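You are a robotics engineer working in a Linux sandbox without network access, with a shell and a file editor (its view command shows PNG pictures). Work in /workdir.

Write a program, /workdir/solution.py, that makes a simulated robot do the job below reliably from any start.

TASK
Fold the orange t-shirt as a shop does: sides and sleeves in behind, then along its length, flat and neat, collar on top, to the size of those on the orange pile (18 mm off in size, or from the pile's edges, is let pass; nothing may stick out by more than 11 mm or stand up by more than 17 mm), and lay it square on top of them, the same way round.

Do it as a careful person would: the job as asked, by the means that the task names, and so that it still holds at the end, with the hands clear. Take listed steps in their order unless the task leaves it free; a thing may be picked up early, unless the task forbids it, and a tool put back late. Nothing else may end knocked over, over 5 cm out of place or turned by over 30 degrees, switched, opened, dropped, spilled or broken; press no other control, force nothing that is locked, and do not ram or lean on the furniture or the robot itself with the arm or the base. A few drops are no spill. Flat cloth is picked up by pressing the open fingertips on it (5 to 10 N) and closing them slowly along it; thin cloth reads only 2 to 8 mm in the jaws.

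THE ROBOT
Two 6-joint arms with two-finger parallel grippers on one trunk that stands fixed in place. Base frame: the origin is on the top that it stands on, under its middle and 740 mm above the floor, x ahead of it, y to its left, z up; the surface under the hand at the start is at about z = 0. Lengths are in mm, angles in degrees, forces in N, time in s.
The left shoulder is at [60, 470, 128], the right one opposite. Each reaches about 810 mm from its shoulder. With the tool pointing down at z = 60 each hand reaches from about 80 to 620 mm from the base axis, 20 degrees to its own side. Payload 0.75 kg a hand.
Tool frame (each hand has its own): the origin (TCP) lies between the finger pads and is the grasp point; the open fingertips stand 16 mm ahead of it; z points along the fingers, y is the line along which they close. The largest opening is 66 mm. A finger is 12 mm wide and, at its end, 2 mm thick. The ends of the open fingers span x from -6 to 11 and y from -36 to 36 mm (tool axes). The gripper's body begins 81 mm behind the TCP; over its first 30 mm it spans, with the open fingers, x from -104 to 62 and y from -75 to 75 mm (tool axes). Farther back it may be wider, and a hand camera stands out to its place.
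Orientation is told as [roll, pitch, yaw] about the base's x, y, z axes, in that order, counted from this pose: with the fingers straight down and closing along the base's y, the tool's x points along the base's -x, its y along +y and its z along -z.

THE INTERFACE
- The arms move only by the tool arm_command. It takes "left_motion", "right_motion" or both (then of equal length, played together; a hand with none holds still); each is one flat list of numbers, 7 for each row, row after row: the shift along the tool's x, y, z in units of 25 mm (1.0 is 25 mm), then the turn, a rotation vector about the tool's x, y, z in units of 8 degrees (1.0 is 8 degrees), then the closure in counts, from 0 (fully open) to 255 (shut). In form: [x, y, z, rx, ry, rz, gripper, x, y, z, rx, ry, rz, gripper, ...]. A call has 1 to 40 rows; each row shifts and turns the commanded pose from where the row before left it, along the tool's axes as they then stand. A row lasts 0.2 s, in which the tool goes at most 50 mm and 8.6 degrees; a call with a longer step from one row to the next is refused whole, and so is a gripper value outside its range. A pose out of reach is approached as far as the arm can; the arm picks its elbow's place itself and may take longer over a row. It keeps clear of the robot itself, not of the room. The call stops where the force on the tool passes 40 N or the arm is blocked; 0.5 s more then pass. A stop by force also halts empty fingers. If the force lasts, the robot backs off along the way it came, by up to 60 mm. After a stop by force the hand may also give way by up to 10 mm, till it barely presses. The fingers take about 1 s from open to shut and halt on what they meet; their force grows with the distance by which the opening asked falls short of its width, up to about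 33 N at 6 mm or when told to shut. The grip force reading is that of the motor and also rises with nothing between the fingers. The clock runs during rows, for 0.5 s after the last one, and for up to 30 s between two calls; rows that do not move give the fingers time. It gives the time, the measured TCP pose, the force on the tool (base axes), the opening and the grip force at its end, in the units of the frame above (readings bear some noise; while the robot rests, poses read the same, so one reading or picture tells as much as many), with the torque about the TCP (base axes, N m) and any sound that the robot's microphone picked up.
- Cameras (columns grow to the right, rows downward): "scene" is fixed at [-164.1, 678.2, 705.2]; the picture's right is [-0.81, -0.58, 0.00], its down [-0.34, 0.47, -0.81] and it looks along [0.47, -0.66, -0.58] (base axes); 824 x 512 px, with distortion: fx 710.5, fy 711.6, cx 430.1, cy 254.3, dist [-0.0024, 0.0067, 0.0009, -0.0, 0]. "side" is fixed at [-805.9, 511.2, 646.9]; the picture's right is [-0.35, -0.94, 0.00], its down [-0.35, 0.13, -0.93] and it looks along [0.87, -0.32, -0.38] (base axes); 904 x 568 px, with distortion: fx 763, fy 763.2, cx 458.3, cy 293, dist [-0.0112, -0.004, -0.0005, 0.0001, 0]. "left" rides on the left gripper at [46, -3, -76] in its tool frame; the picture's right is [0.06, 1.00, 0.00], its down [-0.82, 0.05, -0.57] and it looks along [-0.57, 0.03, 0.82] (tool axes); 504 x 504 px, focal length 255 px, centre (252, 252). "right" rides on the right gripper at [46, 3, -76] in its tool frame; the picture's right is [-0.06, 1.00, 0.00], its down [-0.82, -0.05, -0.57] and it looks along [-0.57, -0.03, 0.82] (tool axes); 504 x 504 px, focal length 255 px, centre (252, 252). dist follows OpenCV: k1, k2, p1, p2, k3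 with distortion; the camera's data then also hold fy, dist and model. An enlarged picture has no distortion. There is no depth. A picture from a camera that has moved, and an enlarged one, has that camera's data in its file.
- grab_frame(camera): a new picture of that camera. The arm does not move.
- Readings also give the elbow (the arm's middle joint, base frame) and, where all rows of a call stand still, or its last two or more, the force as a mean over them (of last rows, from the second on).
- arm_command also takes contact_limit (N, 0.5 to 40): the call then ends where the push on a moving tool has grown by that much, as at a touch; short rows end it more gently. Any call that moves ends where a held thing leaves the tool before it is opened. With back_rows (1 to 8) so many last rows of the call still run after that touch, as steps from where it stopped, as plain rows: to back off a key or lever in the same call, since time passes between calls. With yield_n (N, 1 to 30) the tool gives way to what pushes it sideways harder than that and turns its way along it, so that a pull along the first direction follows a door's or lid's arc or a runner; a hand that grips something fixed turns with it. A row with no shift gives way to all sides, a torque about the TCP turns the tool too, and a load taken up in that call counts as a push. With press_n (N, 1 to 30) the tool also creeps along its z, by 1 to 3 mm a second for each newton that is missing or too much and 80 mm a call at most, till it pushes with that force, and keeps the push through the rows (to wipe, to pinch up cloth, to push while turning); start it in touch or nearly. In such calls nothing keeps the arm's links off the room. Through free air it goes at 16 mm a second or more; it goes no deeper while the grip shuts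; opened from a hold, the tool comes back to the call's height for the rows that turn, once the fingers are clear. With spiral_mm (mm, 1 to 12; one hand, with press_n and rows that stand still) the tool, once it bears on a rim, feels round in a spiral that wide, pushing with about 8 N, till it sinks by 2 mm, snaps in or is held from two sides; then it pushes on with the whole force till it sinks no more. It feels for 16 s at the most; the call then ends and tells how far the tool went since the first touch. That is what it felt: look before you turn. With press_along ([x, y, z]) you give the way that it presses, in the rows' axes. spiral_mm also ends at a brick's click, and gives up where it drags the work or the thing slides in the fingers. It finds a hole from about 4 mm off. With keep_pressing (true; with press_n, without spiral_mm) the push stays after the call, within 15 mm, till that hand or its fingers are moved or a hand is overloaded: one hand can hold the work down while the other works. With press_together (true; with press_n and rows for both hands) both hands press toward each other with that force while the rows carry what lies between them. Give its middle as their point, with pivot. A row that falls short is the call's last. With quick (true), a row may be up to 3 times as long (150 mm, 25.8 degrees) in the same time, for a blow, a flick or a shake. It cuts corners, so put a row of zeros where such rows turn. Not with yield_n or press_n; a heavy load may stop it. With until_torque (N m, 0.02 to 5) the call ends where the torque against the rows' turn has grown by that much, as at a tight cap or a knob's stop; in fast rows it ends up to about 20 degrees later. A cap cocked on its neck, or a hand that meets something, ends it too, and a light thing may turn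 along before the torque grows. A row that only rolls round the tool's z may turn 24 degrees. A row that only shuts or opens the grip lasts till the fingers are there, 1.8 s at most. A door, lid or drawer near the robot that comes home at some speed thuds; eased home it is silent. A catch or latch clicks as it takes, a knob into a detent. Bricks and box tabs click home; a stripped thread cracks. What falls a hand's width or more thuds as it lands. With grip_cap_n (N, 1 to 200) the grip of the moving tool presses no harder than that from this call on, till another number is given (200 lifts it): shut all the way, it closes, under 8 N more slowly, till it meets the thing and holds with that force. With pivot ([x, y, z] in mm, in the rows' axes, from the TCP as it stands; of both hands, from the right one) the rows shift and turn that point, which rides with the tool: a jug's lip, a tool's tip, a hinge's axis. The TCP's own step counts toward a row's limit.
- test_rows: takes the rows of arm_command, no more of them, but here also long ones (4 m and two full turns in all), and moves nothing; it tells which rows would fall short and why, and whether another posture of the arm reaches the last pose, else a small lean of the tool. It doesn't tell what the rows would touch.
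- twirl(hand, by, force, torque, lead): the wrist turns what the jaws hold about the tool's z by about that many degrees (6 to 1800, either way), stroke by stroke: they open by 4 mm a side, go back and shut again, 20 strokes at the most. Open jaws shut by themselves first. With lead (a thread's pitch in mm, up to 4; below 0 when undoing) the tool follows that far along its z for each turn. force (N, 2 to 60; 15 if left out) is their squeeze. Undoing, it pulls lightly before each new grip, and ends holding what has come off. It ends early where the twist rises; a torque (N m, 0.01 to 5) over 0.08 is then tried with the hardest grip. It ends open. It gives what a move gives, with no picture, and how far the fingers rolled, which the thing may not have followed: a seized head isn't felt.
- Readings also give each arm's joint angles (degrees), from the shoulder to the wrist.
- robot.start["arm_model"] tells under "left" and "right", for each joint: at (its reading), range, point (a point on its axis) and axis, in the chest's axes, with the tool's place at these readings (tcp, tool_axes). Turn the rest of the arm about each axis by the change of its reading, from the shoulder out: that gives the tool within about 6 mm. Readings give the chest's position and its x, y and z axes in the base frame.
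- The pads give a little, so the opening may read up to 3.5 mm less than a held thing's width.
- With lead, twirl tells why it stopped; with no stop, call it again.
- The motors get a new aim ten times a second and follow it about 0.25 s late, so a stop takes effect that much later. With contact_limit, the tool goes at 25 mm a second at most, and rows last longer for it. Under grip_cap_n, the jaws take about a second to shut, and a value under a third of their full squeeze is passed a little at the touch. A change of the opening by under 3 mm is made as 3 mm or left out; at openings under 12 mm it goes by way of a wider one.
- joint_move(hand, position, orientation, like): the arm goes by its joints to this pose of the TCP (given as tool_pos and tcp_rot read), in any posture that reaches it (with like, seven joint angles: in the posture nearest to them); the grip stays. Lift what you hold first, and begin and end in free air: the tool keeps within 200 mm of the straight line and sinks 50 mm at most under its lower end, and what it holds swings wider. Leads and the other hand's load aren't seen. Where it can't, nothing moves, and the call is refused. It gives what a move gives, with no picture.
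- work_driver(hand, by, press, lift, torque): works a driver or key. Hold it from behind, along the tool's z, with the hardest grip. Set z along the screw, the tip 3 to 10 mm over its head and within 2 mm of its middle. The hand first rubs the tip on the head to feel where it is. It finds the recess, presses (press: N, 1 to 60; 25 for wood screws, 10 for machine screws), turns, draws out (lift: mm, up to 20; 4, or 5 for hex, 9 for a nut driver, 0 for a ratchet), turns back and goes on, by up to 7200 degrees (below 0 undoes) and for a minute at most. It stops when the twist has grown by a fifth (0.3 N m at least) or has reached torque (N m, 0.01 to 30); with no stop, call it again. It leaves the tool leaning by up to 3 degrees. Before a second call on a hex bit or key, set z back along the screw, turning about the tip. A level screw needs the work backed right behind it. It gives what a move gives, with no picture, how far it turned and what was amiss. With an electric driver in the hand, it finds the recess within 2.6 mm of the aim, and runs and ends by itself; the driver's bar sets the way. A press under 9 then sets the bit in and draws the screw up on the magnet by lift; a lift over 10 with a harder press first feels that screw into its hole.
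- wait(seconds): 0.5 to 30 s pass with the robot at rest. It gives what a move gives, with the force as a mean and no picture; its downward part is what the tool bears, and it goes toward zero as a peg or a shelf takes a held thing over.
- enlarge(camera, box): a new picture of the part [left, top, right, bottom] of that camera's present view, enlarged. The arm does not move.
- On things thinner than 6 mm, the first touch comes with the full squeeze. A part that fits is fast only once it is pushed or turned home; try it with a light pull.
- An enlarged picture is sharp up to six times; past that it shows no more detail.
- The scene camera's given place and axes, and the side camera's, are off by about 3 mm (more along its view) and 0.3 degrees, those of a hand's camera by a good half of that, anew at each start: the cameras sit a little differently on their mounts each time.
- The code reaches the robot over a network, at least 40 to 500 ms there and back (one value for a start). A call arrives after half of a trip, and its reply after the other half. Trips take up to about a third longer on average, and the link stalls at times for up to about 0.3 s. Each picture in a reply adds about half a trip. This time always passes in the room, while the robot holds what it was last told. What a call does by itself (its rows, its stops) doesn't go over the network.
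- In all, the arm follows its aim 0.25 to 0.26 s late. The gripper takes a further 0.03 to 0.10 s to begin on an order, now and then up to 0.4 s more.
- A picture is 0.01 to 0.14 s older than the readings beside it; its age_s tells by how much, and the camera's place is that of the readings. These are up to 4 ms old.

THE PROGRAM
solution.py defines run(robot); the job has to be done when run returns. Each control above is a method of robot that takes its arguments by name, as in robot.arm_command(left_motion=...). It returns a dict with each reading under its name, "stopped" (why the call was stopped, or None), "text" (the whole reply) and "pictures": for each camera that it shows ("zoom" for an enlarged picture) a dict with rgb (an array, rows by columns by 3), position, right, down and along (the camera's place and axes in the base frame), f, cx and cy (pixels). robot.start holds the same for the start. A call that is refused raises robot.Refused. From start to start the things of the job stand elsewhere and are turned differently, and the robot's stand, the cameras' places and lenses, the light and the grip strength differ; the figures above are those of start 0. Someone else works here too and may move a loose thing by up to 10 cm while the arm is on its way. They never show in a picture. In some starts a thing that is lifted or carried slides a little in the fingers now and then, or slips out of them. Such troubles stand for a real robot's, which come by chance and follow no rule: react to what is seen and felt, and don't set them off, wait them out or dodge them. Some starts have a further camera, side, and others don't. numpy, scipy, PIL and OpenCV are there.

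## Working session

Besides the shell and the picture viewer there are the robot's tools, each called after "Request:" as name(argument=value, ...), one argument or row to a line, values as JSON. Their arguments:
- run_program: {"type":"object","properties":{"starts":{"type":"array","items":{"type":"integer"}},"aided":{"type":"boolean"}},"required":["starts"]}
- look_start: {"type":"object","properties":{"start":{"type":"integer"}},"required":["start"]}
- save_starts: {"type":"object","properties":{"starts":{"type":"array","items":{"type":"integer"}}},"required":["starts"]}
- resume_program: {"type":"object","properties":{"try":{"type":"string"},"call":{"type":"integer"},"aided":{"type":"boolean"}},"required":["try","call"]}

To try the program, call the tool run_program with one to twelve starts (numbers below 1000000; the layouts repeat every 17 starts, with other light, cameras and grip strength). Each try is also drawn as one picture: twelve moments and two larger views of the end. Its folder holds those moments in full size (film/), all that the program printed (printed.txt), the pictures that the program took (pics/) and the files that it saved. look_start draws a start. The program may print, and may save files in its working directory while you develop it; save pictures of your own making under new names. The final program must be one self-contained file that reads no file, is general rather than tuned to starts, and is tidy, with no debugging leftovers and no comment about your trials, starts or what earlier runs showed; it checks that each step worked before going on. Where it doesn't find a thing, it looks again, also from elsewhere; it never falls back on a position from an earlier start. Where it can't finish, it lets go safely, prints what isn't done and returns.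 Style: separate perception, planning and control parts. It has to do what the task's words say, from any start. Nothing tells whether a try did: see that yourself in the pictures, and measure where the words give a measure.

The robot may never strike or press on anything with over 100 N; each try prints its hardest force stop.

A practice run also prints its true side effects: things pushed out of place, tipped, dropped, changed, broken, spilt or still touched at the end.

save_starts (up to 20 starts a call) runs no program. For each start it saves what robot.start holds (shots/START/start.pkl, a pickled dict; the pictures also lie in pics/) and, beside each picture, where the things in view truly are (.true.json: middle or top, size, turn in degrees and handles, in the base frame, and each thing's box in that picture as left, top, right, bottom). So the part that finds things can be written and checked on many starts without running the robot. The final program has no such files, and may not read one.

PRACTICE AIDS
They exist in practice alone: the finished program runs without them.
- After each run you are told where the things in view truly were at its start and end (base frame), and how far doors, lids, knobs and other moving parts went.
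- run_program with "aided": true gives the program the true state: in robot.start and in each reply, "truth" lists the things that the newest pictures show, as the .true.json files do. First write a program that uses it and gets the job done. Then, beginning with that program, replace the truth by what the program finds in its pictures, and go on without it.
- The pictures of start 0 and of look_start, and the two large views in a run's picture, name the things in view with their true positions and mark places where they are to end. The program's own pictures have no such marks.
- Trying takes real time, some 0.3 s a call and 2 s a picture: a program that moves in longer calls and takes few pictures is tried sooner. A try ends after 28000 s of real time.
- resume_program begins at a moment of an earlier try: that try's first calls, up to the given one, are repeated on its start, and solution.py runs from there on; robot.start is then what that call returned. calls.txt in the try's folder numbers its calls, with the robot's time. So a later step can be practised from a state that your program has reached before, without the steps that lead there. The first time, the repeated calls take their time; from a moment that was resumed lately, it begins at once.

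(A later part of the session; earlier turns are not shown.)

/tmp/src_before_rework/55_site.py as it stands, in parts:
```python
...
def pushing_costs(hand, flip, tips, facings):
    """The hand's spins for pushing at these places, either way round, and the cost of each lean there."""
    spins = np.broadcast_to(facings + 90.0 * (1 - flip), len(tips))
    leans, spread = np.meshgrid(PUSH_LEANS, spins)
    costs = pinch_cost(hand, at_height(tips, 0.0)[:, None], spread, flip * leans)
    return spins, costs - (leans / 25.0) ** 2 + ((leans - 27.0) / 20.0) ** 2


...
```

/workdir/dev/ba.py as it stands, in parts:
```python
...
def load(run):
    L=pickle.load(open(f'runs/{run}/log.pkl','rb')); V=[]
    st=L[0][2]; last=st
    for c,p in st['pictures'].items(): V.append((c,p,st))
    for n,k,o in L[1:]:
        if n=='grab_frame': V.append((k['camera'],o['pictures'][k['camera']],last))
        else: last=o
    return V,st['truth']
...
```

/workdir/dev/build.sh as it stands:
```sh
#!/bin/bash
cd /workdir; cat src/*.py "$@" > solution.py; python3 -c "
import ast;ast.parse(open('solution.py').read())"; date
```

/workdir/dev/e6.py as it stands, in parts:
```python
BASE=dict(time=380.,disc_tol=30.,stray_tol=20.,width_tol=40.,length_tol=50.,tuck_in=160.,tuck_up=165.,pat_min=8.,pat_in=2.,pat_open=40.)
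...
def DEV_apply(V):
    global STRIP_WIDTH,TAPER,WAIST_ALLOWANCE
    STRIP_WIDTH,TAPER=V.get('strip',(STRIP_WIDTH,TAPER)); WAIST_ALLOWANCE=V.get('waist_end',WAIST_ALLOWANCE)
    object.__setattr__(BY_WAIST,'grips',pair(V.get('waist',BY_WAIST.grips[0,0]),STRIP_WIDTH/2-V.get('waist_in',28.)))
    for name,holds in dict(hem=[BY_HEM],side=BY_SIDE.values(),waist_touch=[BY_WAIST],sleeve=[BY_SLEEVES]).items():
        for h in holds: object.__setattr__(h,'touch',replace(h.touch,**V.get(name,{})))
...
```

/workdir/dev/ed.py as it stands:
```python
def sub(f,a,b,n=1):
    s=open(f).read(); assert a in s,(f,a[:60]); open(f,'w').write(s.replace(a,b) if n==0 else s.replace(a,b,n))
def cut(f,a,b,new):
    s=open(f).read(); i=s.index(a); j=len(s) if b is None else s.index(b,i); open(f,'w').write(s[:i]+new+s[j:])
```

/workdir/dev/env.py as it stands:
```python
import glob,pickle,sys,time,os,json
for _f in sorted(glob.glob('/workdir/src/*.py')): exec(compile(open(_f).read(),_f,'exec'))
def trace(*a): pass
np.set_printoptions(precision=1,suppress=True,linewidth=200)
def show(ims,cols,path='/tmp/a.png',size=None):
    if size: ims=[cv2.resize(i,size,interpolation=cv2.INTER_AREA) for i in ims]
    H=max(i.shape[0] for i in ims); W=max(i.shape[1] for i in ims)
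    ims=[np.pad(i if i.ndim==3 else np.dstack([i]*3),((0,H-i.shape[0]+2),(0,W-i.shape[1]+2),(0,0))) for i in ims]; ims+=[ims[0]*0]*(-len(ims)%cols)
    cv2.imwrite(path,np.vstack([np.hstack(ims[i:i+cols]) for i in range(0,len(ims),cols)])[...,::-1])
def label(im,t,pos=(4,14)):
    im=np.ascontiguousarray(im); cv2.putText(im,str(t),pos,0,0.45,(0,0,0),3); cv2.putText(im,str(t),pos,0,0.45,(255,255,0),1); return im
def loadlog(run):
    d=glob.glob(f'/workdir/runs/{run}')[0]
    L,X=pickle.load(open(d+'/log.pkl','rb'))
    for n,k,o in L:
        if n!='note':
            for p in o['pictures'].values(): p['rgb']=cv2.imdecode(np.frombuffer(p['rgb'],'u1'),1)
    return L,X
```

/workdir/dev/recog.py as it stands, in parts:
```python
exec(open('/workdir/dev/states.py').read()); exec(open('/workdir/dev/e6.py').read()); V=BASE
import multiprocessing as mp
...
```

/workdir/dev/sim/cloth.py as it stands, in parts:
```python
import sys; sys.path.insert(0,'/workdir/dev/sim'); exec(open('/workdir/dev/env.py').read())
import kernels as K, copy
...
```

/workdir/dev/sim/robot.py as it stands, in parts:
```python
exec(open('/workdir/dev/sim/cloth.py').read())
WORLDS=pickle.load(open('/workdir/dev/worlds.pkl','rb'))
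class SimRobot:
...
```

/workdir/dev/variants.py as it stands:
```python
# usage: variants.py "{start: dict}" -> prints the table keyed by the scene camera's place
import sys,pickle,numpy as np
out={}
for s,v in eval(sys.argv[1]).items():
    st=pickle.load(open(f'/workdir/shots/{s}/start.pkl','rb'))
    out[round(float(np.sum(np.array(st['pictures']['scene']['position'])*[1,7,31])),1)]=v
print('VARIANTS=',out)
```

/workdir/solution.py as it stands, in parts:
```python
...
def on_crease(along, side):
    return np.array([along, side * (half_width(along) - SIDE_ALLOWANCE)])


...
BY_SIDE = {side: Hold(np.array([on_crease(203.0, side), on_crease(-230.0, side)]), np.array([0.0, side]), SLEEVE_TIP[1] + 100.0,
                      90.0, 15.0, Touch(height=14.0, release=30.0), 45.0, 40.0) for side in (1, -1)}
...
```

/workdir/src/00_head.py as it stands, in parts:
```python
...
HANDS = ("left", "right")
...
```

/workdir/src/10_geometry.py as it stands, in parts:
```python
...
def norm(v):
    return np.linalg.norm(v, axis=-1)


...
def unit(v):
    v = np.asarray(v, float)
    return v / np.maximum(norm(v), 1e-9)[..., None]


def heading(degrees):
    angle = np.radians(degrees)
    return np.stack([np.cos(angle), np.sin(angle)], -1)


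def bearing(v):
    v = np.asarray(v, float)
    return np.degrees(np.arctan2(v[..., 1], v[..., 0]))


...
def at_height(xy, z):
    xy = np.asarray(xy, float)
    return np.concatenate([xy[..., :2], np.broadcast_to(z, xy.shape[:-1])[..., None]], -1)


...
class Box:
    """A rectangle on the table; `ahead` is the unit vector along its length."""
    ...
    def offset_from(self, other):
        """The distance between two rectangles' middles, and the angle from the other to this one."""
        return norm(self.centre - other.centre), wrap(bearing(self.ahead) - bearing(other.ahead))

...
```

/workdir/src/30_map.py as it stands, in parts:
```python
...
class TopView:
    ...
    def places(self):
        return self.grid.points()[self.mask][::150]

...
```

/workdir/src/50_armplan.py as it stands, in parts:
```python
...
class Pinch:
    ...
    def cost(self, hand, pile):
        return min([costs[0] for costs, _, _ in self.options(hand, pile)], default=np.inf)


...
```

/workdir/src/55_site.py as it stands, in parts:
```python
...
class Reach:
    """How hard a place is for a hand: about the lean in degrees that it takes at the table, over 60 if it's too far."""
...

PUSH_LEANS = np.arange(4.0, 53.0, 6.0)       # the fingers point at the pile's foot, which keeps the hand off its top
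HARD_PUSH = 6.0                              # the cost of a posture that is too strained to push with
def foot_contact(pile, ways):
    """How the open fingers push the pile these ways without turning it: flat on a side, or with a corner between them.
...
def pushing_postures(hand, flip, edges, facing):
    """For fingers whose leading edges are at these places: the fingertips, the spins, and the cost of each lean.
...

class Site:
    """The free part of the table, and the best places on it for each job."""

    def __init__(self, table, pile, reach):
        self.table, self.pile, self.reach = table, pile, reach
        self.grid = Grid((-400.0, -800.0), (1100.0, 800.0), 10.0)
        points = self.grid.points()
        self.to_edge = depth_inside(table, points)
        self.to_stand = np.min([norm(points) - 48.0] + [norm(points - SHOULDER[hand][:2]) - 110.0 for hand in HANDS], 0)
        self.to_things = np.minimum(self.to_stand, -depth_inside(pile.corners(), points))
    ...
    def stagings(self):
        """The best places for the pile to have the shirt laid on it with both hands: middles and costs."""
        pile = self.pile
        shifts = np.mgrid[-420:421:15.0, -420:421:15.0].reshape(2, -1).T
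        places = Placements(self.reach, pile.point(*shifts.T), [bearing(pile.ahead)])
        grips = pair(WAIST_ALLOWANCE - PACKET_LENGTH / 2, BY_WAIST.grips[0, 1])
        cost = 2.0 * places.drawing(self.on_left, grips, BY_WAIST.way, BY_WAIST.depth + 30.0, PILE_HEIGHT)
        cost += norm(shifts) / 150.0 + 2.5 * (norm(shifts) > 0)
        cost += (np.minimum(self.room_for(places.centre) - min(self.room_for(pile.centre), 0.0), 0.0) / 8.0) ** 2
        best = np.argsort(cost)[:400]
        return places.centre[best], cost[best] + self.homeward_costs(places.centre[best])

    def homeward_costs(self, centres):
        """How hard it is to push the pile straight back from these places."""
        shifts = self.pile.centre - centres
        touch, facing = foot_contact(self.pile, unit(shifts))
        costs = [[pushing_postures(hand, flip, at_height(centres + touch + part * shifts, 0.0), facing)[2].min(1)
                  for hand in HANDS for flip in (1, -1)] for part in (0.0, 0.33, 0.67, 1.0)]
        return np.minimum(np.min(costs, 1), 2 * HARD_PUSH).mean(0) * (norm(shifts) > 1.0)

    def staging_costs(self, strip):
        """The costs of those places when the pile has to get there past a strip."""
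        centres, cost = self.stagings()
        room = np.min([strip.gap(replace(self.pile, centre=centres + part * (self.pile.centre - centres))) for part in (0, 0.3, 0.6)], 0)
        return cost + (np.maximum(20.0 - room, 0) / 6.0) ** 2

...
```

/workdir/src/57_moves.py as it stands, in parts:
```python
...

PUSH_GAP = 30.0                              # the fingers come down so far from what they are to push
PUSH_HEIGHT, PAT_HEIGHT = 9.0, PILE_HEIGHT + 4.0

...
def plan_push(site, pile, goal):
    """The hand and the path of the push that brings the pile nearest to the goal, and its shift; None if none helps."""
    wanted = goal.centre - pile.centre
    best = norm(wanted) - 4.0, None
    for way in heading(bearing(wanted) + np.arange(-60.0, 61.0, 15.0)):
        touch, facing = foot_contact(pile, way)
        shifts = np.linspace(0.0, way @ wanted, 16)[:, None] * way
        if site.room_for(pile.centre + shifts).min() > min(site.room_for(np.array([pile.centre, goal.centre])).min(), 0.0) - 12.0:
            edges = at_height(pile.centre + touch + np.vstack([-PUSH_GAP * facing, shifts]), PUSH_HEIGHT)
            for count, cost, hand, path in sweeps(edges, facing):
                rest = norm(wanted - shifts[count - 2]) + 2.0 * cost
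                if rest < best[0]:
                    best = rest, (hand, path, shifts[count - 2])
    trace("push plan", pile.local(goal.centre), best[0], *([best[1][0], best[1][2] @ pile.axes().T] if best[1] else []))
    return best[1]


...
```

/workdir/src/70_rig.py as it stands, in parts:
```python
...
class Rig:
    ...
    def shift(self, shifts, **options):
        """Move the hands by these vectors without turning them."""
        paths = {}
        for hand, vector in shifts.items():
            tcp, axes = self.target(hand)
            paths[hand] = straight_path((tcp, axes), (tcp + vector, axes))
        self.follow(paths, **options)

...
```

View /tmp/recog.png

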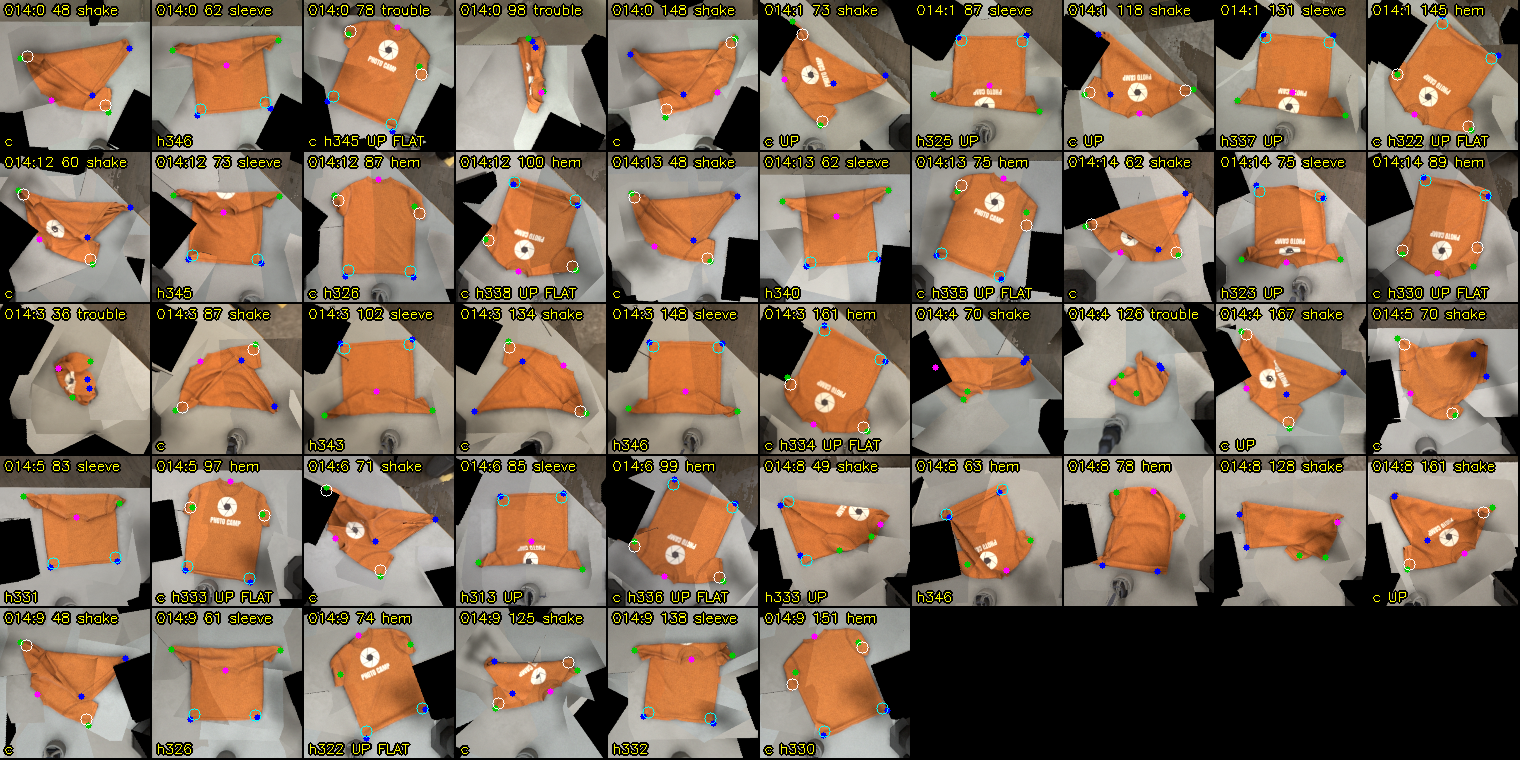

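```bash
cd /workdir && for n in 1 2 3; do echo "== $n"; cut -c1-170 /tmp/job$n.txt | grep -v "^ \|^$" | sed -n '1,200p' | grep -v "pinched\|lay plan\|tuck plan\|over \|regular" | tail -32; done
```

```text
== 1
23 calib 100
23 pile [523,236] 149 [-7,-2] 40
23 flat [-2,-8] 0 0
23 seen collar hem 317 up flat
23 first options [(17, 1, 'l', False), (23, 1, 'l', True), (37, 1, 'r', False), (50, 1, 'r', True), (999, -1, 'l', False), (999, -1, 'l', True), (30, -1, 'r', False), (45
23 first False left 1 [[65,15,0],[461,-170,0]] [210,-48] 112
42 placed left [53,113,14] [0,0,0] [-35,-8] -3 right [214,-302,14] [0,0,0] [0,0] -3
52 inspect first 4
52 half 92 -2 -229 220
52 second left [[226,179,0],[391,-215,0]] [220,-49] 111
66 placed left [225,182,14] [0,0,0] [-8,-8] -3 right [393,-219,14] [0,0,0] [0,0] -3
78 inspect strip 4
78 strip [205,190] [-8,-4]
86 pileat [522,235] 149 40 4
86 drag plan 0 [-15,120]
97 dragged [0,0,-2] 4
107 pileat [479,131] 149 40 4
107 stack [[155,-66,0],[286,-14,0]] [222,-43] 111 [479,131] 149
123 placed right [521,22,64] [0,0,0] [15,23] -3 left [595,146,64] [0,0,0] [5,-15] -3
137 packet 6 [-7,-3] 0 41
RESULT [51,84,43,79] 26
137 push plan [16,-112] 3 right [16,-112]
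144 pushed [0,0,0] [0,0,0] [22,38] -3
ERROR Traceback (most recent call last):
RuntimeError: slow
END 144 pile 17 0 [60,91,23,53] real 274
== 2
23 calib 100
23 pile [141,-210] 26 [-5,-2] 40
23 flat [-4,1] 0 0
23 seen collar hem 333 up flat
23 first options [(999, 1, 'l', False), (999, 1, 'l', True), (999, 1, 'r', False), (999, 1, 'r', True), (21, -1, 'l', False), (178, -1, 'l', True), (69, -1, 'r', False), 
23 first False left -1 [[528,39,0],[93,29,0]] [482,-96] 82
42 placed left [591,100,14] [1,-1,0] [12,-7] -3 right [544,-341,14] [0,0,0] [0,0] -3
53 inspect first 4
53 half 91 -1 -237 215
53 second left [[410,119,0],[345,-307,0]] [472,-96] 83
68 placed left [410,123,14] [0,0,0] [0,0] -3 right [345,-311,14] [0,0,0] [0,0] -3
79 inspect strip 4
79 strip [208,191] [-4,-2]
85 pileat [142,-210] 26 41 4
85 drag plan 1 [135,180]
! pile at post
97 dragged [0,0,-2] 9
! pile at post
105 pileat [182,-2] 26 40 4
105 stack [[399,-80,0],[541,-99,0]] [469,-92] 82 [182,-2] 26
127 placed left [67,24,64] [0,0,0] [-42,-15] -3 right [132,-108,64] [0,0,0] [-20,15] -3
142 packet 6 [-21,-11] -1 51
RESULT [-135,105,-106,131] 42
142 push plan [-128,-169] 208
142 home 212 0
END 144 pile 212 0 [-135,105,-106,131] real 48
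== 3
22 calib 100
22 pile [492,346] 153 [-7,-15] 40
22 flat [-3,-2] 0 0
22 seen collar hem 332 up flat
22 first options [(17, 1, 'l', False), (187, 1, 'l', True), (34, 1, 'r', False), (205, 1, 'r', True), (999, -1, 'l', False), (999, -1, 'l', True), (999, -1, 'r', False), 
22 first False left 1 [[68,48,0],[485,-75,0]] [226,32] 120
41 placed left [50,170,14] [0,0,0] [-27,-15] -3 right [263,-218,14] [0,0,0] [8,8] -3
51 inspect first 4
51 half 95 -2 -235 217
51 second left [[209,255,0],[430,-114,0]] [233,32] 120
68 placed left [207,259,14] [0,0,0] [-7,-7] -3 right [432,-117,14] [0,0,0] [0,0] -3
78 inspect strip 4
78 strip [197,195] [-16,1]
84 pileat [493,346] 153 40 4
84 drag plan 0 [-75,150]
92 dragged [0,0,-2] 15
102 pileat [494,190] 153 40 4
102 stack [[172,1,0],[294,70,0]] [234,33] 120 [494,190] 153
117 placed right [544,84,64] [0,0,0] [22,38] -3 left [609,212,64] [0,0,0] [0,-20] -3
133 packet 6 [-6,-14] 0 40
133 push plan [72,-139] 43 left [32,-148]
ERROR ook_at_packet
RuntimeError: slow
During handling of the above exception, another exception occurred:
Traceback (most recent call last):
RuntimeError: slow
END 133 pile 157 0 [-37,-4,27,58] real 161
```

View /tmp/a.png

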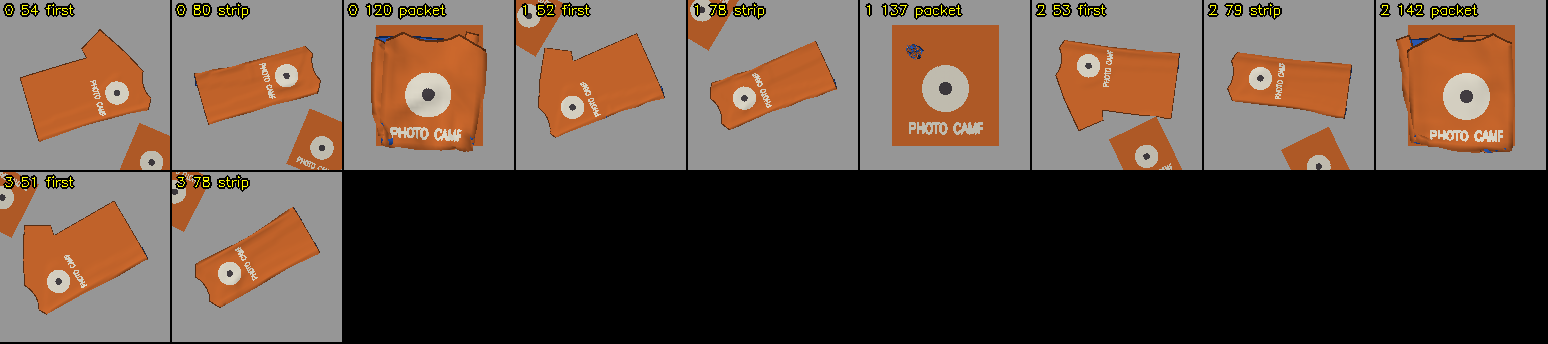

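```bash
cd /workdir && cat > /tmp/stg.py <<'EOF'
exec(open('/workdir/dev/env.py').read()); exec(open('/workdir/dev/e6.py').read()); V=BASE
import multiprocessing as mp
W=pickle.load(open('/workdir/dev/worlds.pkl','rb'))
reach=Reach()
def back(site,pile,home):
    seq=[]
    for count in range(6):
        if pile.offset_from(home)[0]<min(14+5*count,30): break
        plan=plan_push(site,pile,home)
        if plan is None: break
        seq.append(plan[0][0]+str(plan[2].round().astype(int).tolist())); pile=replace(pile,centre=pile.centre+plan[2])
    return round(pile.offset_from(home)[0]),seq
def go(n):
    table,pc,pa,heap=W[n]; pile=Box(np.array(pc,float),heading(pa) if np.ndim(pa)==0 else np.array(pa),244.,215.); site=Site(table,pile,reach)
    t=time.time(); c,cost=site.stagings(); t=time.time()-t; hc=site.homeward_costs(c); o=np.argsort(cost); out=[f'== {n} {pile.centre} {bearing(pile.ahead):.0f} t={t:.1f}']
    done=[]
    for k in o:
        if all(norm(c[k]-d)>45 for d in done):
            done.append(c[k]); out.append(f'   {c[k].round()} cost {cost[k]:.1f} home {hc[k]:.1f} {back(site,replace(pile,centre=c[k]),pile)}')
        if len(done)>3: break
    return '\n'.join(out)
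with mp.get_context('fork').Pool(2) as p: print('\n'.join(p.map(go,[int(a) for a in sys.argv[1:]] or range(17))))
EOF
OMP_NUM_THREADS=1 python3 /tmp/stg.py
```

```text
== 0 [ 115. -216.] -23 t=0.3
   [ 166. -172.] cost 4.1 home 0.0 (0, ['r[-51, -44]'])
   [ 203. -123.] cost 4.2 home 0.1 (0, ['r[-88, -93]'])
   [235. -88.] cost 4.4 home 0.2 (0, ['l[-120, -128]'])
   [ 135. -208.] cost 4.6 home 0.0 (0, ['r[-20, -8]'])
== 1 [524. 236.] 149 t=0.2
   [460. 100.] cost 3.9 home 0.1 (0, ['r[64, 136]'])
   [496. 131.] cost 4.0 home 0.2 (0, ['r[28, 105]'])
   [449.  53.] cost 4.1 home 0.1 (0, ['r[75, 183]'])
   [413. 110.] cost 4.2 home 0.1 (0, ['l[111, 126]'])
== 2 [ 143. -210.] 26 t=0.2
   [ 264. -151.] cost 3.7 home 0.0 (0, ['r[-121, -59]'])
   [ 258. -104.] cost 3.8 home 0.1 (0, ['r[-115, -106]'])
   [ 298. -185.] cost 3.9 home 0.0 (0, ['r[-155, -25]'])
   [ 305. -131.] cost 4.0 home 0.1 (0, ['r[-162, -79]'])
== 3 [499. 359.] 153 t=0.3
   [464. 124.] cost 4.6 home 0.2 (0, ['r[24, 156]', 'l[12, 78]'])
   [443.  84.] cost 4.7 home 0.2 (0, ['r[41, 201]', 'l[15, 73]'])
   [410. 118.] cost 4.8 home 0.1 (0, ['l[89, 241]'])
   [484. 165.] cost 4.8 home 0.2 (50, ['l[63, 178]'])
== 4 [416. 351.] 122 t=0.2
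   [419.  35.] cost 5.2 home 0.1 (0, ['r[-3, 295]', 'l[0, 21]'])
   [335.  -0.] cost 5.3 home 0.1 (0, ['r[76, 328]', 'l[5, 23]'])
   [311.  38.] cost 5.3 home 0.1 (0, ['r[98, 292]', 'l[7, 21]'])
   [381.  11.] cost 5.4 home 0.1 (0, ['r[33, 318]', 'l[2, 23]'])
== 5 [273. 269.] -168 t=0.3
   [273. 269.] cost 2.2 home 0.0 (0, [])
   [277. 178.] cost 3.3 home 0.0 (0, ['l[-4, 91]'])
   [301. 137.] cost 3.5 home 0.0 (0, ['r[-28, 132]'])
   [297. 228.] cost 3.6 home 0.0 (0, ['l[-24, 41]'])
== 6 [504. 395.] 156 t=0.2
   [461. 151.] cost 4.8 home 0.2 (29, ['l[101, 217]', 'l[-3, 32]', 'l[-12, -25]', 'l[-2, 24]', 'l[-19, -23]'])
   [457. 104.] cost 4.9 home 0.2 (0, ['r[-21, 208]', 'l[68, 83]'])
   [382. 121.] cost 5.0 home 0.1 (0, ['l[122, 274]'])
   [411.  75.] cost 5.0 home 0.2 (0, ['r[62, 213]', 'l[31, 107]'])
== 7 [340. 419.] 153 t=0.2
   [364. 104.] cost 5.0 home 0.1 (0, ['r[-20, 252]', 'l[-5, 63]'])
   [358. 157.] cost 5.1 home 0.1 (0, ['l[-18, 262]'])
   [331.  70.] cost 5.1 home 0.1 (0, ['r[7, 279]', 'l[2, 70]'])
   [324. 124.] cost 5.1 home 0.1 (0, ['l[16, 295]'])
== 8 [224. 268.] -167 t=0.3
   [277. 172.] cost 3.4 home 0.0 (0, ['l[-53, 96]'])
   [263. 231.] cost 3.6 home 0.0 (0, ['l[-39, 37]'])
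   [272. 125.] cost 3.7 home 0.0 (0, ['r[-48, 143]'])
   [316. 135.] cost 3.7 home 0.1 (0, ['r[-92, 133]'])
== 9 [ 323. -436.] 23 t=0.2
   [ 296. -219.] cost 4.6 home 0.2 (0, ['r[27, -217]'])
   [ 292. -172.] cost 4.7 home 0.2 (0, ['r[31, -264]'])
   [ 338. -202.] cost 4.8 home 0.1 (0, ['r[-15, -234]'])
   [ 334. -154.] cost 4.8 home 0.1 (0, ['r[-11, -282]'])
== 10 [319. 432.] 171 t=0.3
   [368. 166.] cost 4.7 home 0.1 (0, ['l[-49, 266]'])
   [328. 203.] cost 4.7 home 0.1 (0, ['l[-9, 229]'])
   [317. 129.] cost 4.8 home 0.1 (0, ['l[2, 303]'])
   [376. 119.] cost 4.8 home 0.1 (0, ['r[-38, 208]', 'l[-19, 104]'])
== 11 [304. 235.] 162 t=0.2
   [319. 135.] cost 3.6 home 0.0 (0, ['r[-15, 100]'])
   [319.  88.] cost 3.7 home 0.0 (0, ['r[-15, 147]'])
   [333. 178.] cost 3.7 home 0.1 (0, ['l[-29, 57]'])
   [362. 122.] cost 3.9 home 0.3 (0, ['r[-58, 113]'])
== 12 [335. 434.] 143 t=0.2
   [349. 104.] cost 5.3 home 0.1 (0, ['l[69, 311]', 'l[-83, 19]'])
   [376.  65.] cost 5.4 home 0.2 (0, ['r[-27, 246]', 'l[-14, 123]'])
   [322.  68.] cost 5.4 home 0.1 (0, ['r[9, 244]', 'l[4, 122]'])
   [421.  50.] cost 5.5 home 0.2 (0, ['r[-52, 231]', 'l[-34, 154]'])
== 13 [ 179. -212.] -4 t=0.2
   [ 179. -212.] cost 1.5 home 0.0 (0, [])
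   [ 212. -169.] cost 3.3 home 0.0 (0, ['r[-33, -43]'])
   [ 230. -125.] cost 3.7 home 0.2 (0, ['r[-51, -87]'])
   [248. -82.] cost 3.9 home 0.2 (0, ['l[-69, -130]'])
== 14 [513. 423.] 114 t=0.2
   [340.   1.] cost 6.2 home 0.1 (0, ['r[127, 309]', 'l[46, 113]'])
   [423.  71.] cost 6.2 home 0.2 (0, ['r[60, 235]', 'l[30, 117]'])
   [394.  25.] cost 6.2 home 0.2 (0, ['r[87, 292]', 'l[32, 106]'])
   [299. -17.] cost 6.2 home 0.1 (0, ['r[157, 323]', 'l[57, 117]'])
== 15 [ 304. -410.] 21 t=0.2
   [ 301. -234.] cost 4.4 home 0.1 (0, ['r[3, -176]'])
   [ 293. -173.] cost 4.5 home 0.1 (0, ['r[11, -237]'])
   [ 338. -204.] cost 4.7 home 0.1 (0, ['r[-34, -206]'])
   [ 330. -143.] cost 4.7 home 0.1 (0, ['r[-26, -267]'])
== 16 [491. 360.] 142 t=0.2
   [450.  88.] cost 4.8 home 0.2 (0, ['r[33, 218]', 'l[8, 54]'])
   [434.  43.] cost 5.0 home 0.2 (0, ['r[46, 254]', 'l[11, 63]'])
   [377.  68.] cost 5.1 home 0.2 (0, ['r[91, 233]', 'l[23, 58]'])
   [394.  17.] cost 5.2 home 0.2 (0, ['r[77, 275]', 'l[19, 69]'])
```

```bash
cd /workdir && cat > /tmp/ed2.py <<'EOF'
exec(open('dev/ed.py').read())
cut('src/55_site.py','    def homeward_costs','    def staging_costs','')
sub('src/55_site.py','cost[best] + self.homeward_costs(places.centre[best])','cost[best] + pushing_costs(pile, places.centre[best], pile.centre)')
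sub('src/55_site.py','''class Site:
''','''def pushing_costs(pile, starts, goal):
    """How hard it is to push the pile straight from these places to the goal."""
    shifts = goal - starts
    touch, facing = foot_contact(pile, unit(shifts))
    costs = [[pushing_postures(hand, flip, at_height(starts + touch + run, 0.0), facing)[2].min(1) for hand in HANDS for flip in (1, -1)]
             for run in (-PUSH_GAP * facing, shifts / 3, 2 * shifts / 3, shifts)]
    return np.minimum(np.min(costs, 1), 10 * HARD_PUSH).mean(0) * (norm(shifts) > 14.0)


class Site:
''')
sub('src/55_site.py','''PUSH_LEANS = np.arange''','''PUSH_GAP = 30.0                              # the fingers come down so far from what they are to push
PUSH_LEANS = np.arange''')
sub('src/57_moves.py','''PUSH_GAP = 30.0                              # the fingers come down so far from what they are to push
''','')
sub('src/57_moves.py','''    best = norm(wanted) - 4.0, None
''','''    best = np.inf, None
''')
sub('src/57_moves.py','''                rest = norm(wanted - shifts[count - 2]) + 2.0 * cost
                if rest < best[0]:
                    best = rest, (hand, path, shifts[count - 2])
''','''                shift = shifts[count - 2]
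                total = norm(wanted - shift) + 2.0 * cost + 3.0 * pushing_costs(pile, pile.centre + shift[None], goal.centre)[0]
                if total < best[0] and norm(wanted - shift) < norm(wanted) - 6.0:
                    best = total, (hand, path, shift)
''')
EOF
python3 /tmp/ed2.py; sed -i 's/site.homeward_costs(c)/pushing_costs(pile,c,pile.centre)/' /tmp/stg.py; time OMP_NUM_THREADS=1 python3 /tmp/stg.py 1 2 3 6 12 14 16
```

```text
== 1 [524. 236.] 149 t=0.3
   [460. 100.] cost 3.9 home 0.1 (0, ['r[64, 136]'])
   [496. 131.] cost 4.0 home 0.2 (0, ['r[28, 105]'])
   [449.  53.] cost 4.1 home 0.1 (0, ['r[75, 183]'])
   [403.  64.] cost 4.2 home 0.1 (0, ['r[121, 172]'])
== 2 [ 143. -210.] 26 t=0.3
   [ 264. -151.] cost 3.7 home 0.1 (0, ['r[-121, -59]'])
   [252. -90.] cost 3.9 home 0.1 (0, ['l[-94, -104]', 'r[-14, -16]'])
   [ 298. -185.] cost 3.9 home 0.0 (0, ['r[-155, -25]'])
   [ 218. -124.] cost 4.0 home 0.1 (0, ['r[-75, -86]'])
== 3 [499. 359.] 153 t=0.3
   [464. 124.] cost 4.6 home 0.2 (0, ['r[24, 156]', 'l[12, 78]'])
   [443.  84.] cost 4.7 home 0.2 (0, ['r[41, 201]', 'l[15, 73]'])
   [410. 118.] cost 4.8 home 0.1 (0, ['l[89, 241]'])
   [491. 178.] cost 4.8 home 0.2 (0, ['r[4, 97]', 'l[4, 84]'])
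== 6 [504. 395.] 156 t=0.3
   [461. 151.] cost 4.8 home 0.2 (0, ['r[-13, 143]', 'l[55, 101]'])
   [457. 104.] cost 4.9 home 0.2 (0, ['r[-21, 208]', 'l[68, 83]'])
   [382. 121.] cost 5.0 home 0.1 (0, ['l[122, 274]'])
   [411.  75.] cost 5.0 home 0.2 (0, ['r[62, 213]', 'l[31, 107]'])
== 12 [335. 434.] 143 t=0.2
   [349. 104.] cost 5.3 home 0.1 (0, ['l[69, 311]', 'l[-83, 19]'])
   [376.  65.] cost 5.4 home 0.2 (0, ['r[-27, 246]', 'l[-14, 123]'])
   [322.  68.] cost 5.4 home 0.2 (0, ['r[9, 244]', 'l[4, 122]'])
   [421.  50.] cost 5.5 home 0.2 (0, ['r[-52, 231]', 'l[-34, 154]'])
== 14 [513. 423.] 114 t=0.2
   [340.   1.] cost 6.2 home 0.2 (0, ['r[127, 309]', 'l[46, 113]'])
   [423.  71.] cost 6.2 home 0.2 (0, ['r[60, 235]', 'l[30, 117]'])
   [394.  25.] cost 6.2 home 0.2 (0, ['r[87, 292]', 'l[32, 106]'])
   [299. -17.] cost 6.2 home 0.1 (0, ['r[157, 323]', 'l[57, 117]'])
== 16 [491. 360.] 142 t=0.2
   [450.  88.] cost 4.8 home 0.2 (0, ['r[33, 218]', 'l[8, 54]'])
   [434.  43.] cost 5.0 home 0.2 (0, ['r[46, 254]', 'l[11, 63]'])
   [377.  68.] cost 5.1 home 0.2 (0, ['r[91, 233]', 'l[23, 58]'])
   [394.  17.] cost 5.2 home 0.2 (0, ['r[77, 275]', 'l[19, 69]'])
real	0m7.925s
user	0m11.138s
sys	0m0.462s
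```

```bash
cd /workdir && python3 dev/variants.py "{**{s:dict(time=340.) for s in (0,3,7,11)},**{s:dict(time=340.,strip=(200.,0.035)) for s in (1,4,9,14)},**{s:dict(time=340.,strip=(204.,0.012),tuck_in=185.,tuck_up=195.) for s in (2,6,10,15)}}" > /tmp/var.py; dev/build.sh dev/rec.py /tmp/var.py dev/e6.py; cat /tmp/var.py | cut -c1-300; python3 -c "import ast;ast.parse(open('solution.py').read())"; grep -n "BY_SIDE = " -A2 solution.py
```

```text
VARIANTS= {26444.5: {'time': 340.0}, 29052.7: {'time': 340.0}, 26252.1: {'time': 340.0}, 22789.7: {'time': 340.0}, 17395.8: {'time': 340.0, 'strip': (200.0, 0.035)}, 24499.9: {'time': 340.0, 'strip': (200.0, 0.035)}, 19680.0: {'time': 340.0, 'strip': (200.0, 0.035)}, 25878.2: {'time': 340.0, 'strip'
1305:BY_SIDE = {side: Hold(np.array([on_crease(203.0, side), on_crease(-230.0, side)]), np.array([0.0, side]), SLEEVE_TIP[1] + 100.0,
1306-                      90.0, 15.0, Touch(height=14.0, release=30.0), 45.0, 40.0) for side in (1, -1)}
1307-BY_WAIST = Hold(pair(3.0, STRIP_WIDTH / 2 - 28.0), np.array([-1.0, 0.0]), 247.0, 0.0, 15.0,
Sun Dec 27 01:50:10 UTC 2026
```

```bash
cd /workdir && python3 - <<'EOF'
exec(open('dev/ed.py').read())
sub('dev/e6.py',"    for name,holds in dict(hem","    for side,h in BY_SIDE.items(): object.__setattr__(h,'grips',np.array([on_crease(203.0, side), on_crease(-230.0, side)]))\n    for name,holds in dict(hem")
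EOF
dev/build.sh dev/rec.py /tmp/var.py dev/e6.py; python3 -c "import ast;ast.parse(open('solution.py').read())"
```

```text
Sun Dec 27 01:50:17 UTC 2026
```

Request:
run_program(
  starts=[0,1,2,3,4,6,7,9,10,11,14,15],
  aided=true,
)

```text
start 0: the program ran to its end; ended at 375 s after 160 calls; force stops 1, the hardest at 40 N; side effects: none; picture: runs/019_start0/film.png
truly, at the start (base frame, mm): orange t-shirt middle [161.0, 112.0, 30.0], its own corners (two of the hem, then the upper outer ends) [[84.0, 135.0, 2.0], [149.0, 83.0, 4.0], [147.0, 26.0, 1.0], [109.0, 203.0, 1.0]], the middle of its top edge [260.0, 84.0, 9.0], 18% lying open; folded orange t-shirt middle [115.0, -216.0, 31.0], turned -113.0 degrees; folded orange t-shirt middle [121.0, -223.0, 10.0], turned -116.0 degrees
truly, at the end (base frame, mm): orange t-shirt middle [344.0, 102.0, 5.0], its own corners (two of the hem, then the upper outer ends) [[180.0, 363.0, 2.0], [42.0, 52.0, 2.0], [391.0, -97.0, 1.0], [494.0, 248.0, 10.0]], the middle of its top edge [540.0, 8.0, 2.0], 91% lying open; folded orange t-shirt middle [115.0, -216.0, 31.0], turned -113.0 degrees; folded orange t-shirt middle [121.0, -223.0, 10.0], turned -116.0 degrees
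gave up the shirt could not be spread and folded
real 3226

start 1: the program ran to its end; ended at 359 s after 145 calls; force stops 0; side effects: none; picture: runs/019_start1/film.png
truly, at the start (base frame, mm): orange t-shirt middle [164.0, 128.0, 30.0], its own corners (two of the hem, then the upper outer ends) [[195.0, 53.0, 2.0], [194.0, 136.0, 4.0], [240.0, 170.0, 1.0], [126.0, 30.0, 1.0]], the middle of its top edge [124.0, 222.0, 9.0], 18% lying open; folded orange t-shirt middle [524.0, 236.0, 31.0], turned 59.0 degrees; folded orange t-shirt middle [513.0, 244.0, 10.0], turned 56.0 degrees
truly, at the end (base frame, mm): orange t-shirt middle [233.0, 10.0, 11.0], its own corners (two of the hem, then the upper outer ends) [[78.0, -258.0, 8.0], [306.0, -123.0, 2.0], [186.0, 244.0, 9.0], [339.0, -41.0, 1.0]], the middle of its top edge [223.0, 193.0, 2.0], 43% lying open; folded orange t-shirt middle [524.0, 236.0, 31.0], turned 59.0 degrees; folded orange t-shirt middle [513.0, 244.0, 10.0], turned 56.0 degrees
gave up the shirt could not be spread and folded
real 3314

start 2: the program ran to its end; ended at 332 s after 163 calls; force stops 0; side effects: camp pile was pushed out of place; camp tee is still touched; picture: runs/019_start2/film.png
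truly, at the start (base frame, mm): orange t-shirt middle [209.0, 102.0, 30.0], its own corners (two of the hem, then the upper outer ends) [[133.0, 128.0, 2.0], [196.0, 74.0, 4.0], [191.0, 18.0, 1.0], [161.0, 195.0, 1.0]], the middle of its top edge [306.0, 70.0, 9.0], 18% lying open; folded orange t-shirt middle [143.0, -210.0, 31.0], turned -64.0 degrees; folded orange t-shirt middle [156.0, -212.0, 10.0], turned -67.0 degrees
truly, at the end (base frame, mm): orange t-shirt middle [165.0, -8.0, 53.0], its own corners (two of the hem, then the upper outer ends) [[158.0, 142.0, 48.0], [321.0, 36.0, 43.0], [169.0, 37.0, 47.0], [193.0, 35.0, 52.0]], the middle of its top edge [235.0, 86.0, 49.0], 30% lying open
real 2846

start 3: the program ran to its end; ended at 431 s after 195 calls; force stops 0; side effects: none; picture: runs/019_start3/film.png
truly, at the start (base frame, mm): orange t-shirt middle [203.0, 219.0, 30.0], its own corners (two of the hem, then the upper outer ends) [[262.0, 165.0, 2.0], [226.0, 240.0, 4.0], [253.0, 290.0, 1.0], [211.0, 115.0, 1.0]], the middle of its top edge [126.0, 287.0, 9.0], 17% lying open; folded orange t-shirt middle [499.0, 359.0, 31.0], turned 63.0 degrees; folded orange t-shirt middle [488.0, 367.0, 10.0], turned 61.0 degrees
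truly, at the end (base frame, mm): orange t-shirt middle [254.0, 28.0, 10.0], its own corners (two of the hem, then the upper outer ends) [[275.0, 166.0, 5.0], [179.0, 319.0, 3.0], [420.0, 60.0, 6.0], [250.0, -193.0, 5.0]], the middle of its top edge [254.0, -162.0, 29.0], 56% lying open; folded orange t-shirt middle [499.0, 359.0, 31.0], turned 63.0 degrees; folded orange t-shirt middle [488.0, 367.0, 10.0], turned 61.0 degrees
gave up the shirt could not be spread and folded
real 3656

start 4: the program ran to its end; ended at 381 s after 199 calls; force stops 0; side effects: none; picture: runs/019_start4/film.png
truly, at the start (base frame, mm): orange t-shirt middle [194.0, 106.0, 30.0], its own corners (two of the hem, then the upper outer ends) [[259.0, 60.0, 2.0], [214.0, 129.0, 4.0], [235.0, 182.0, 1.0], [214.0, 3.0, 1.0]], the middle of its top edge [110.0, 164.0, 9.0], 18% lying open; folded orange t-shirt middle [416.0, 351.0, 31.0], turned 32.0 degrees; folded orange t-shirt middle [420.0, 367.0, 10.0], turned 30.0 degrees
truly, at the end (base frame, mm): orange t-shirt middle [442.0, 345.0, 55.0], its own corners (two of the hem, then the upper outer ends) [[304.0, 362.0, 57.0], [471.0, 467.0, 31.0], [441.0, 421.0, 51.0], [405.0, 375.0, 47.0]], the middle of its top edge [358.0, 431.0, 44.0], 30% lying open; folded orange t-shirt middle [434.0, 351.0, 31.0], turned 45.0 degrees; folded orange t-shirt middle [436.0, 356.0, 10.0], turned 41.0 degrees
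real 2706

start 6: the program ran to its end; ended at 354 s after 150 calls; force stops 0; side effects: none; picture: runs/019_start6/film.png
truly, at the start (base frame, mm): orange t-shirt middle [170.0, 101.0, 30.0], its own corners (two of the hem, then the upper outer ends) [[188.0, 23.0, 2.0], [200.0, 105.0, 4.0], [251.0, 131.0, 1.0], [117.0, 10.0, 1.0]], the middle of its top edge [145.0, 200.0, 9.0], 18% lying open; folded orange t-shirt middle [504.0, 395.0, 31.0], turned 66.0 degrees; folded orange t-shirt middle [494.0, 404.0, 10.0], turned 64.0 degrees
truly, at the end (base frame, mm): orange t-shirt middle [242.0, -2.0, 6.0], its own corners (two of the hem, then the upper outer ends) [[475.0, -177.0, 2.0], [446.0, 154.0, 2.0], [129.0, 265.0, 6.0], [142.0, -262.0, 6.0]], the middle of its top edge [238.0, 5.0, 7.0], 72% lying open; folded orange t-shirt middle [504.0, 395.0, 31.0], turned 66.0 degrees; folded orange t-shirt middle [494.0, 404.0, 10.0], turned 64.0 degrees
gave up the shirt could not be spread and folded
real 3284

start 7: the program ran to its end; ended at 436 s after 207 calls; force stops 0; side effects: none; picture: runs/019_start7/film.png
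truly, at the start (base frame, mm): orange t-shirt middle [188.0, 71.0, 30.0], its own corners (two of the hem, then the upper outer ends) [[267.0, 61.0, 2.0], [195.0, 101.0, 4.0], [188.0, 158.0, 1.0], [254.0, -10.0, 1.0]], the middle of its top edge [86.0, 83.0, 9.0], 18% lying open; folded orange t-shirt middle [340.0, 419.0, 31.0], turned 63.0 degrees; folded orange t-shirt middle [335.0, 425.0, 10.0], turned 61.0 degrees
truly, at the end (base frame, mm): orange t-shirt middle [402.0, -16.0, 14.0], its own corners (two of the hem, then the upper outer ends) [[495.0, 205.0, 10.0], [330.0, 171.0, 5.0], [301.0, -158.0, 16.0], [329.0, -46.0, 30.0]], the middle of its top edge [487.0, -209.0, 2.0], 40% lying open; folded orange t-shirt middle [340.0, 419.0, 31.0], turned 63.0 degrees
gave up the shirt could not be spread and folded
real 4086

start 9: the program ran to its end; ended at 397 s after 200 calls; force stops 0; side effects: none; picture: runs/019_start9/film.png
truly, at the start (base frame, mm): orange t-shirt middle [350.0, -129.0, 30.0], its own corners (two of the hem, then the upper outer ends) [[284.0, -83.0, 2.0], [329.0, -152.0, 4.0], [309.0, -205.0, 1.0], [328.0, -26.0, 1.0]], the middle of its top edge [434.0, -186.0, 9.0], 18% lying open; folded orange t-shirt middle [323.0, -436.0, 31.0], turned -67.0 degrees; folded orange t-shirt middle [336.0, -437.0, 10.0], turned -70.0 degrees
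truly, at the end (base frame, mm): orange t-shirt middle [305.0, -432.0, 52.0], its own corners (two of the hem, then the upper outer ends) [[405.0, -320.0, 50.0], [450.0, -496.0, 24.0], [354.0, -440.0, 47.0], [338.0, -425.0, 66.0]], the middle of its top edge [420.0, -412.0, 49.0], 30% lying open; folded orange t-shirt middle [312.0, -421.0, 31.0], turned -74.0 degrees; folded orange t-shirt middle [324.0, -416.0, 10.0], turned -75.0 degrees
real 3188

start 10: the program ran to its end; ended at 349 s after 143 calls; force stops 0; side effects: none; picture: runs/019_start10/film.png
truly, at the start (base frame, mm): orange t-shirt middle [148.0, 47.0, 30.0], its own corners (two of the hem, then the upper outer ends) [[229.0, 39.0, 2.0], [155.0, 78.0, 4.0], [147.0, 134.0, 1.0], [217.0, -32.0, 1.0]], the middle of its top edge [47.0, 56.0, 9.0], 18% lying open; folded orange t-shirt middle [319.0, 432.0, 31.0], turned 81.0 degrees; folded orange t-shirt middle [311.0, 448.0, 10.0], turned 78.0 degrees
truly, at the end (base frame, mm): orange t-shirt middle [339.0, -56.0, 5.0], its own corners (two of the hem, then the upper outer ends) [[488.0, -314.0, 2.0], [642.0, -12.0, -3.0], [318.0, 177.0, 2.0], [127.0, -228.0, 21.0]], the middle of its top edge [142.0, 40.0, 2.0], 93% lying open; folded orange t-shirt middle [319.0, 432.0, 31.0], turned 81.0 degrees; folded orange t-shirt middle [311.0, 448.0, 10.0], turned 78.0 degrees
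gave up the shirt could not be spread and folded
real 3145

start 11: the program ran to its end; ended at 439 s after 225 calls; force stops 0; side effects: none; picture: runs/019_start11/film.png
truly, at the start (base frame, mm): orange t-shirt middle [157.0, -10.0, 30.0], its own corners (two of the hem, then the upper outer ends) [[183.0, -86.0, 2.0], [187.0, -3.0, 4.0], [235.0, 28.0, 1.0], [113.0, -105.0, 1.0]], the middle of its top edge [123.0, 87.0, 9.0], 18% lying open; folded orange t-shirt middle [304.0, 235.0, 31.0], turned 72.0 degrees; folded orange t-shirt middle [296.0, 245.0, 10.0], turned 70.0 degrees
truly, at the end (base frame, mm): orange t-shirt middle [320.0, 222.0, 56.0], its own corners (two of the hem, then the upper outer ends) [[190.0, 165.0, 62.0], [236.0, 307.0, 47.0], [261.0, 226.0, 50.0], [280.0, 226.0, 54.0]], the middle of its top edge [206.0, 249.0, 43.0], 29% lying open; folded orange t-shirt middle [312.0, 223.0, 31.0], turned 75.0 degrees; folded orange t-shirt middle [307.0, 232.0, 10.0], turned 71.0 degrees
real 3217

start 14: the program ran to its end; ended at 367 s after 156 calls; force stops 0; side effects: none; picture: runs/019_start14/film.png
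truly, at the start (base frame, mm): orange t-shirt middle [196.0, 163.0, 30.0], its own corners (two of the hem, then the upper outer ends) [[256.0, 110.0, 2.0], [219.0, 183.0, 4.0], [245.0, 234.0, 1.0], [205.0, 58.0, 1.0]], the middle of its top edge [118.0, 229.0, 9.0], 18% lying open; folded orange t-shirt middle [513.0, 423.0, 31.0], turned 24.0 degrees; folded orange t-shirt middle [514.0, 433.0, 10.0], turned 21.0 degrees
truly, at the end (base frame, mm): orange t-shirt middle [292.0, 104.0, 4.0], its own corners (two of the hem, then the upper outer ends) [[523.0, -104.0, 0.0], [547.0, 223.0, 9.0], [201.0, 276.0, 1.0], [124.0, -61.0, 2.0]], the middle of its top edge [77.0, 138.0, 2.0], 92% lying open; folded orange t-shirt middle [513.0, 423.0, 31.0], turned 24.0 degrees; folded orange t-shirt middle [514.0, 433.0, 10.0], turned 21.0 degrees
gave up the shirt could not be spread and folded
real 3108

start 15: the program ran to its end; ended at 384 s after 201 calls; force stops 0; side effects: none; picture: runs/019_start15/film.png
truly, at the start (base frame, mm): orange t-shirt middle [322.0, -68.0, 30.0], its own corners (two of the hem, then the upper outer ends) [[243.0, -57.0, 2.0], [315.0, -98.0, 4.0], [321.0, -155.0, 1.0], [257.0, 14.0, 1.0]], the middle of its top edge [424.0, -81.0, 9.0], 18% lying open; folded orange t-shirt middle [304.0, -410.0, 31.0], turned -69.0 degrees; folded orange t-shirt middle [317.0, -409.0, 10.0], turned -72.0 degrees
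truly, at the end (base frame, mm): orange t-shirt middle [286.0, -407.0, 54.0], its own corners (two of the hem, then the upper outer ends) [[383.0, -313.0, 48.0], [431.0, -470.0, 45.0], [340.0, -364.0, 55.0], [285.0, -395.0, 59.0]], the middle of its top edge [391.0, -362.0, 46.0], 29% lying open; folded orange t-shirt middle [297.0, -399.0, 31.0], turned -73.0 degrees; folded orange t-shirt middle [306.0, -395.0, 10.0], turned -74.0 degrees
real 3087
```

```bash
cd /workdir; cat dev/seq.py dev/states.py; export OMP_NUM_THREADS=1; python3 dev/seq.py 140 019_start0 019_start1 019_start3 019_start6 019_start7 019_start10 019_start14
```

```text
# usage: seq.py px run-globs : all inspections in rows
exec(open('/workdir/dev/states.py').read()); import multiprocessing as mp
px=int(sys.argv[1]); runs=[r.split('/')[-1] for p in sys.argv[2:] for r in sorted(glob.glob('/workdir/runs/'+p),key=lambda r:int(r.split('start')[1]))]
def go(r): return [picture({**s,'run':r.split('start')[1]},px,720) for s in states(r) if s['tag']!='tail' and s['top'].mask.sum()>100]
with mp.get_context('fork').Pool(2) as p: R=[r for r in p.map(go,runs,1) if r]
n=1560//(px+2); show([r[k] if k<len(r) else r[0]*0 for r in R for k in range(-(-len(r)//n)*n)],n)
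# cache of all real inspections: top views with truth
exec(open('/workdir/dev/tops.py').read().split("if __name__")[0])
def states(run):
    f=f'/tmp/states_{run}.pkl'
    if not os.path.exists(f):
        out=[]
        for i in inspections(run):
            t=[t for t in i['truth'] or [] if t['name']=='orange t-shirt']; top=TopView(i['views'],pile=i['pile']); top.detail=None
            out.append(dict(run=run,call=i['call'],tag=i['tag'],top=top,pile=i['pile'],truth=t[0] if t else None))
        pickle.dump(out,open(f,'wb'))
    return pickle.load(open(f,'rb'))
def allstates(pat): return [s for r in sorted(glob.glob('/workdir/runs/'+pat)) for s in states(r.split('/')[-1])]
def picture(s,px=255,span=680,marks=()):
    top=s['top']; P=top.grid.points()[top.mask]; c=(P.min(0)+P.max(0))/2; g=Grid(c-span/2,c+span/2,span/(px-1))
    im=cv2.remap(cv2.GaussianBlur(top.rgb,(0,0),0.5),top.grid.to_pixels(g.points()).astype('f4'),None,1)[:px,:px]; im=np.clip(im*(215/np.percentile(top.rgb[top.mask][:,0],70)),0,255).astype('u1')
    pt=lambda p:tuple(g.to_pixels(np.array(p,float)).round().astype(int).tolist())
    if s.get('truth'):
        for p,col in zip(s['truth']['own_corners']+[s['truth']['neck']],[(0,0,255)]*2+[(0,200,0)]*2+[(255,0,255)]): cv2.circle(im,pt(p),3,col,-1)
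    for m,col in marks:
        if np.ndim(m)==1: cv2.circle(im,pt(m),6,col,1)
        else: cv2.polylines(im,[np.array([pt(p) for p in m],np.int32)],True,col,1)
    return label(im,f"{s['run'].replace('_start',':')} {s['call']} {s['tag']}")
```

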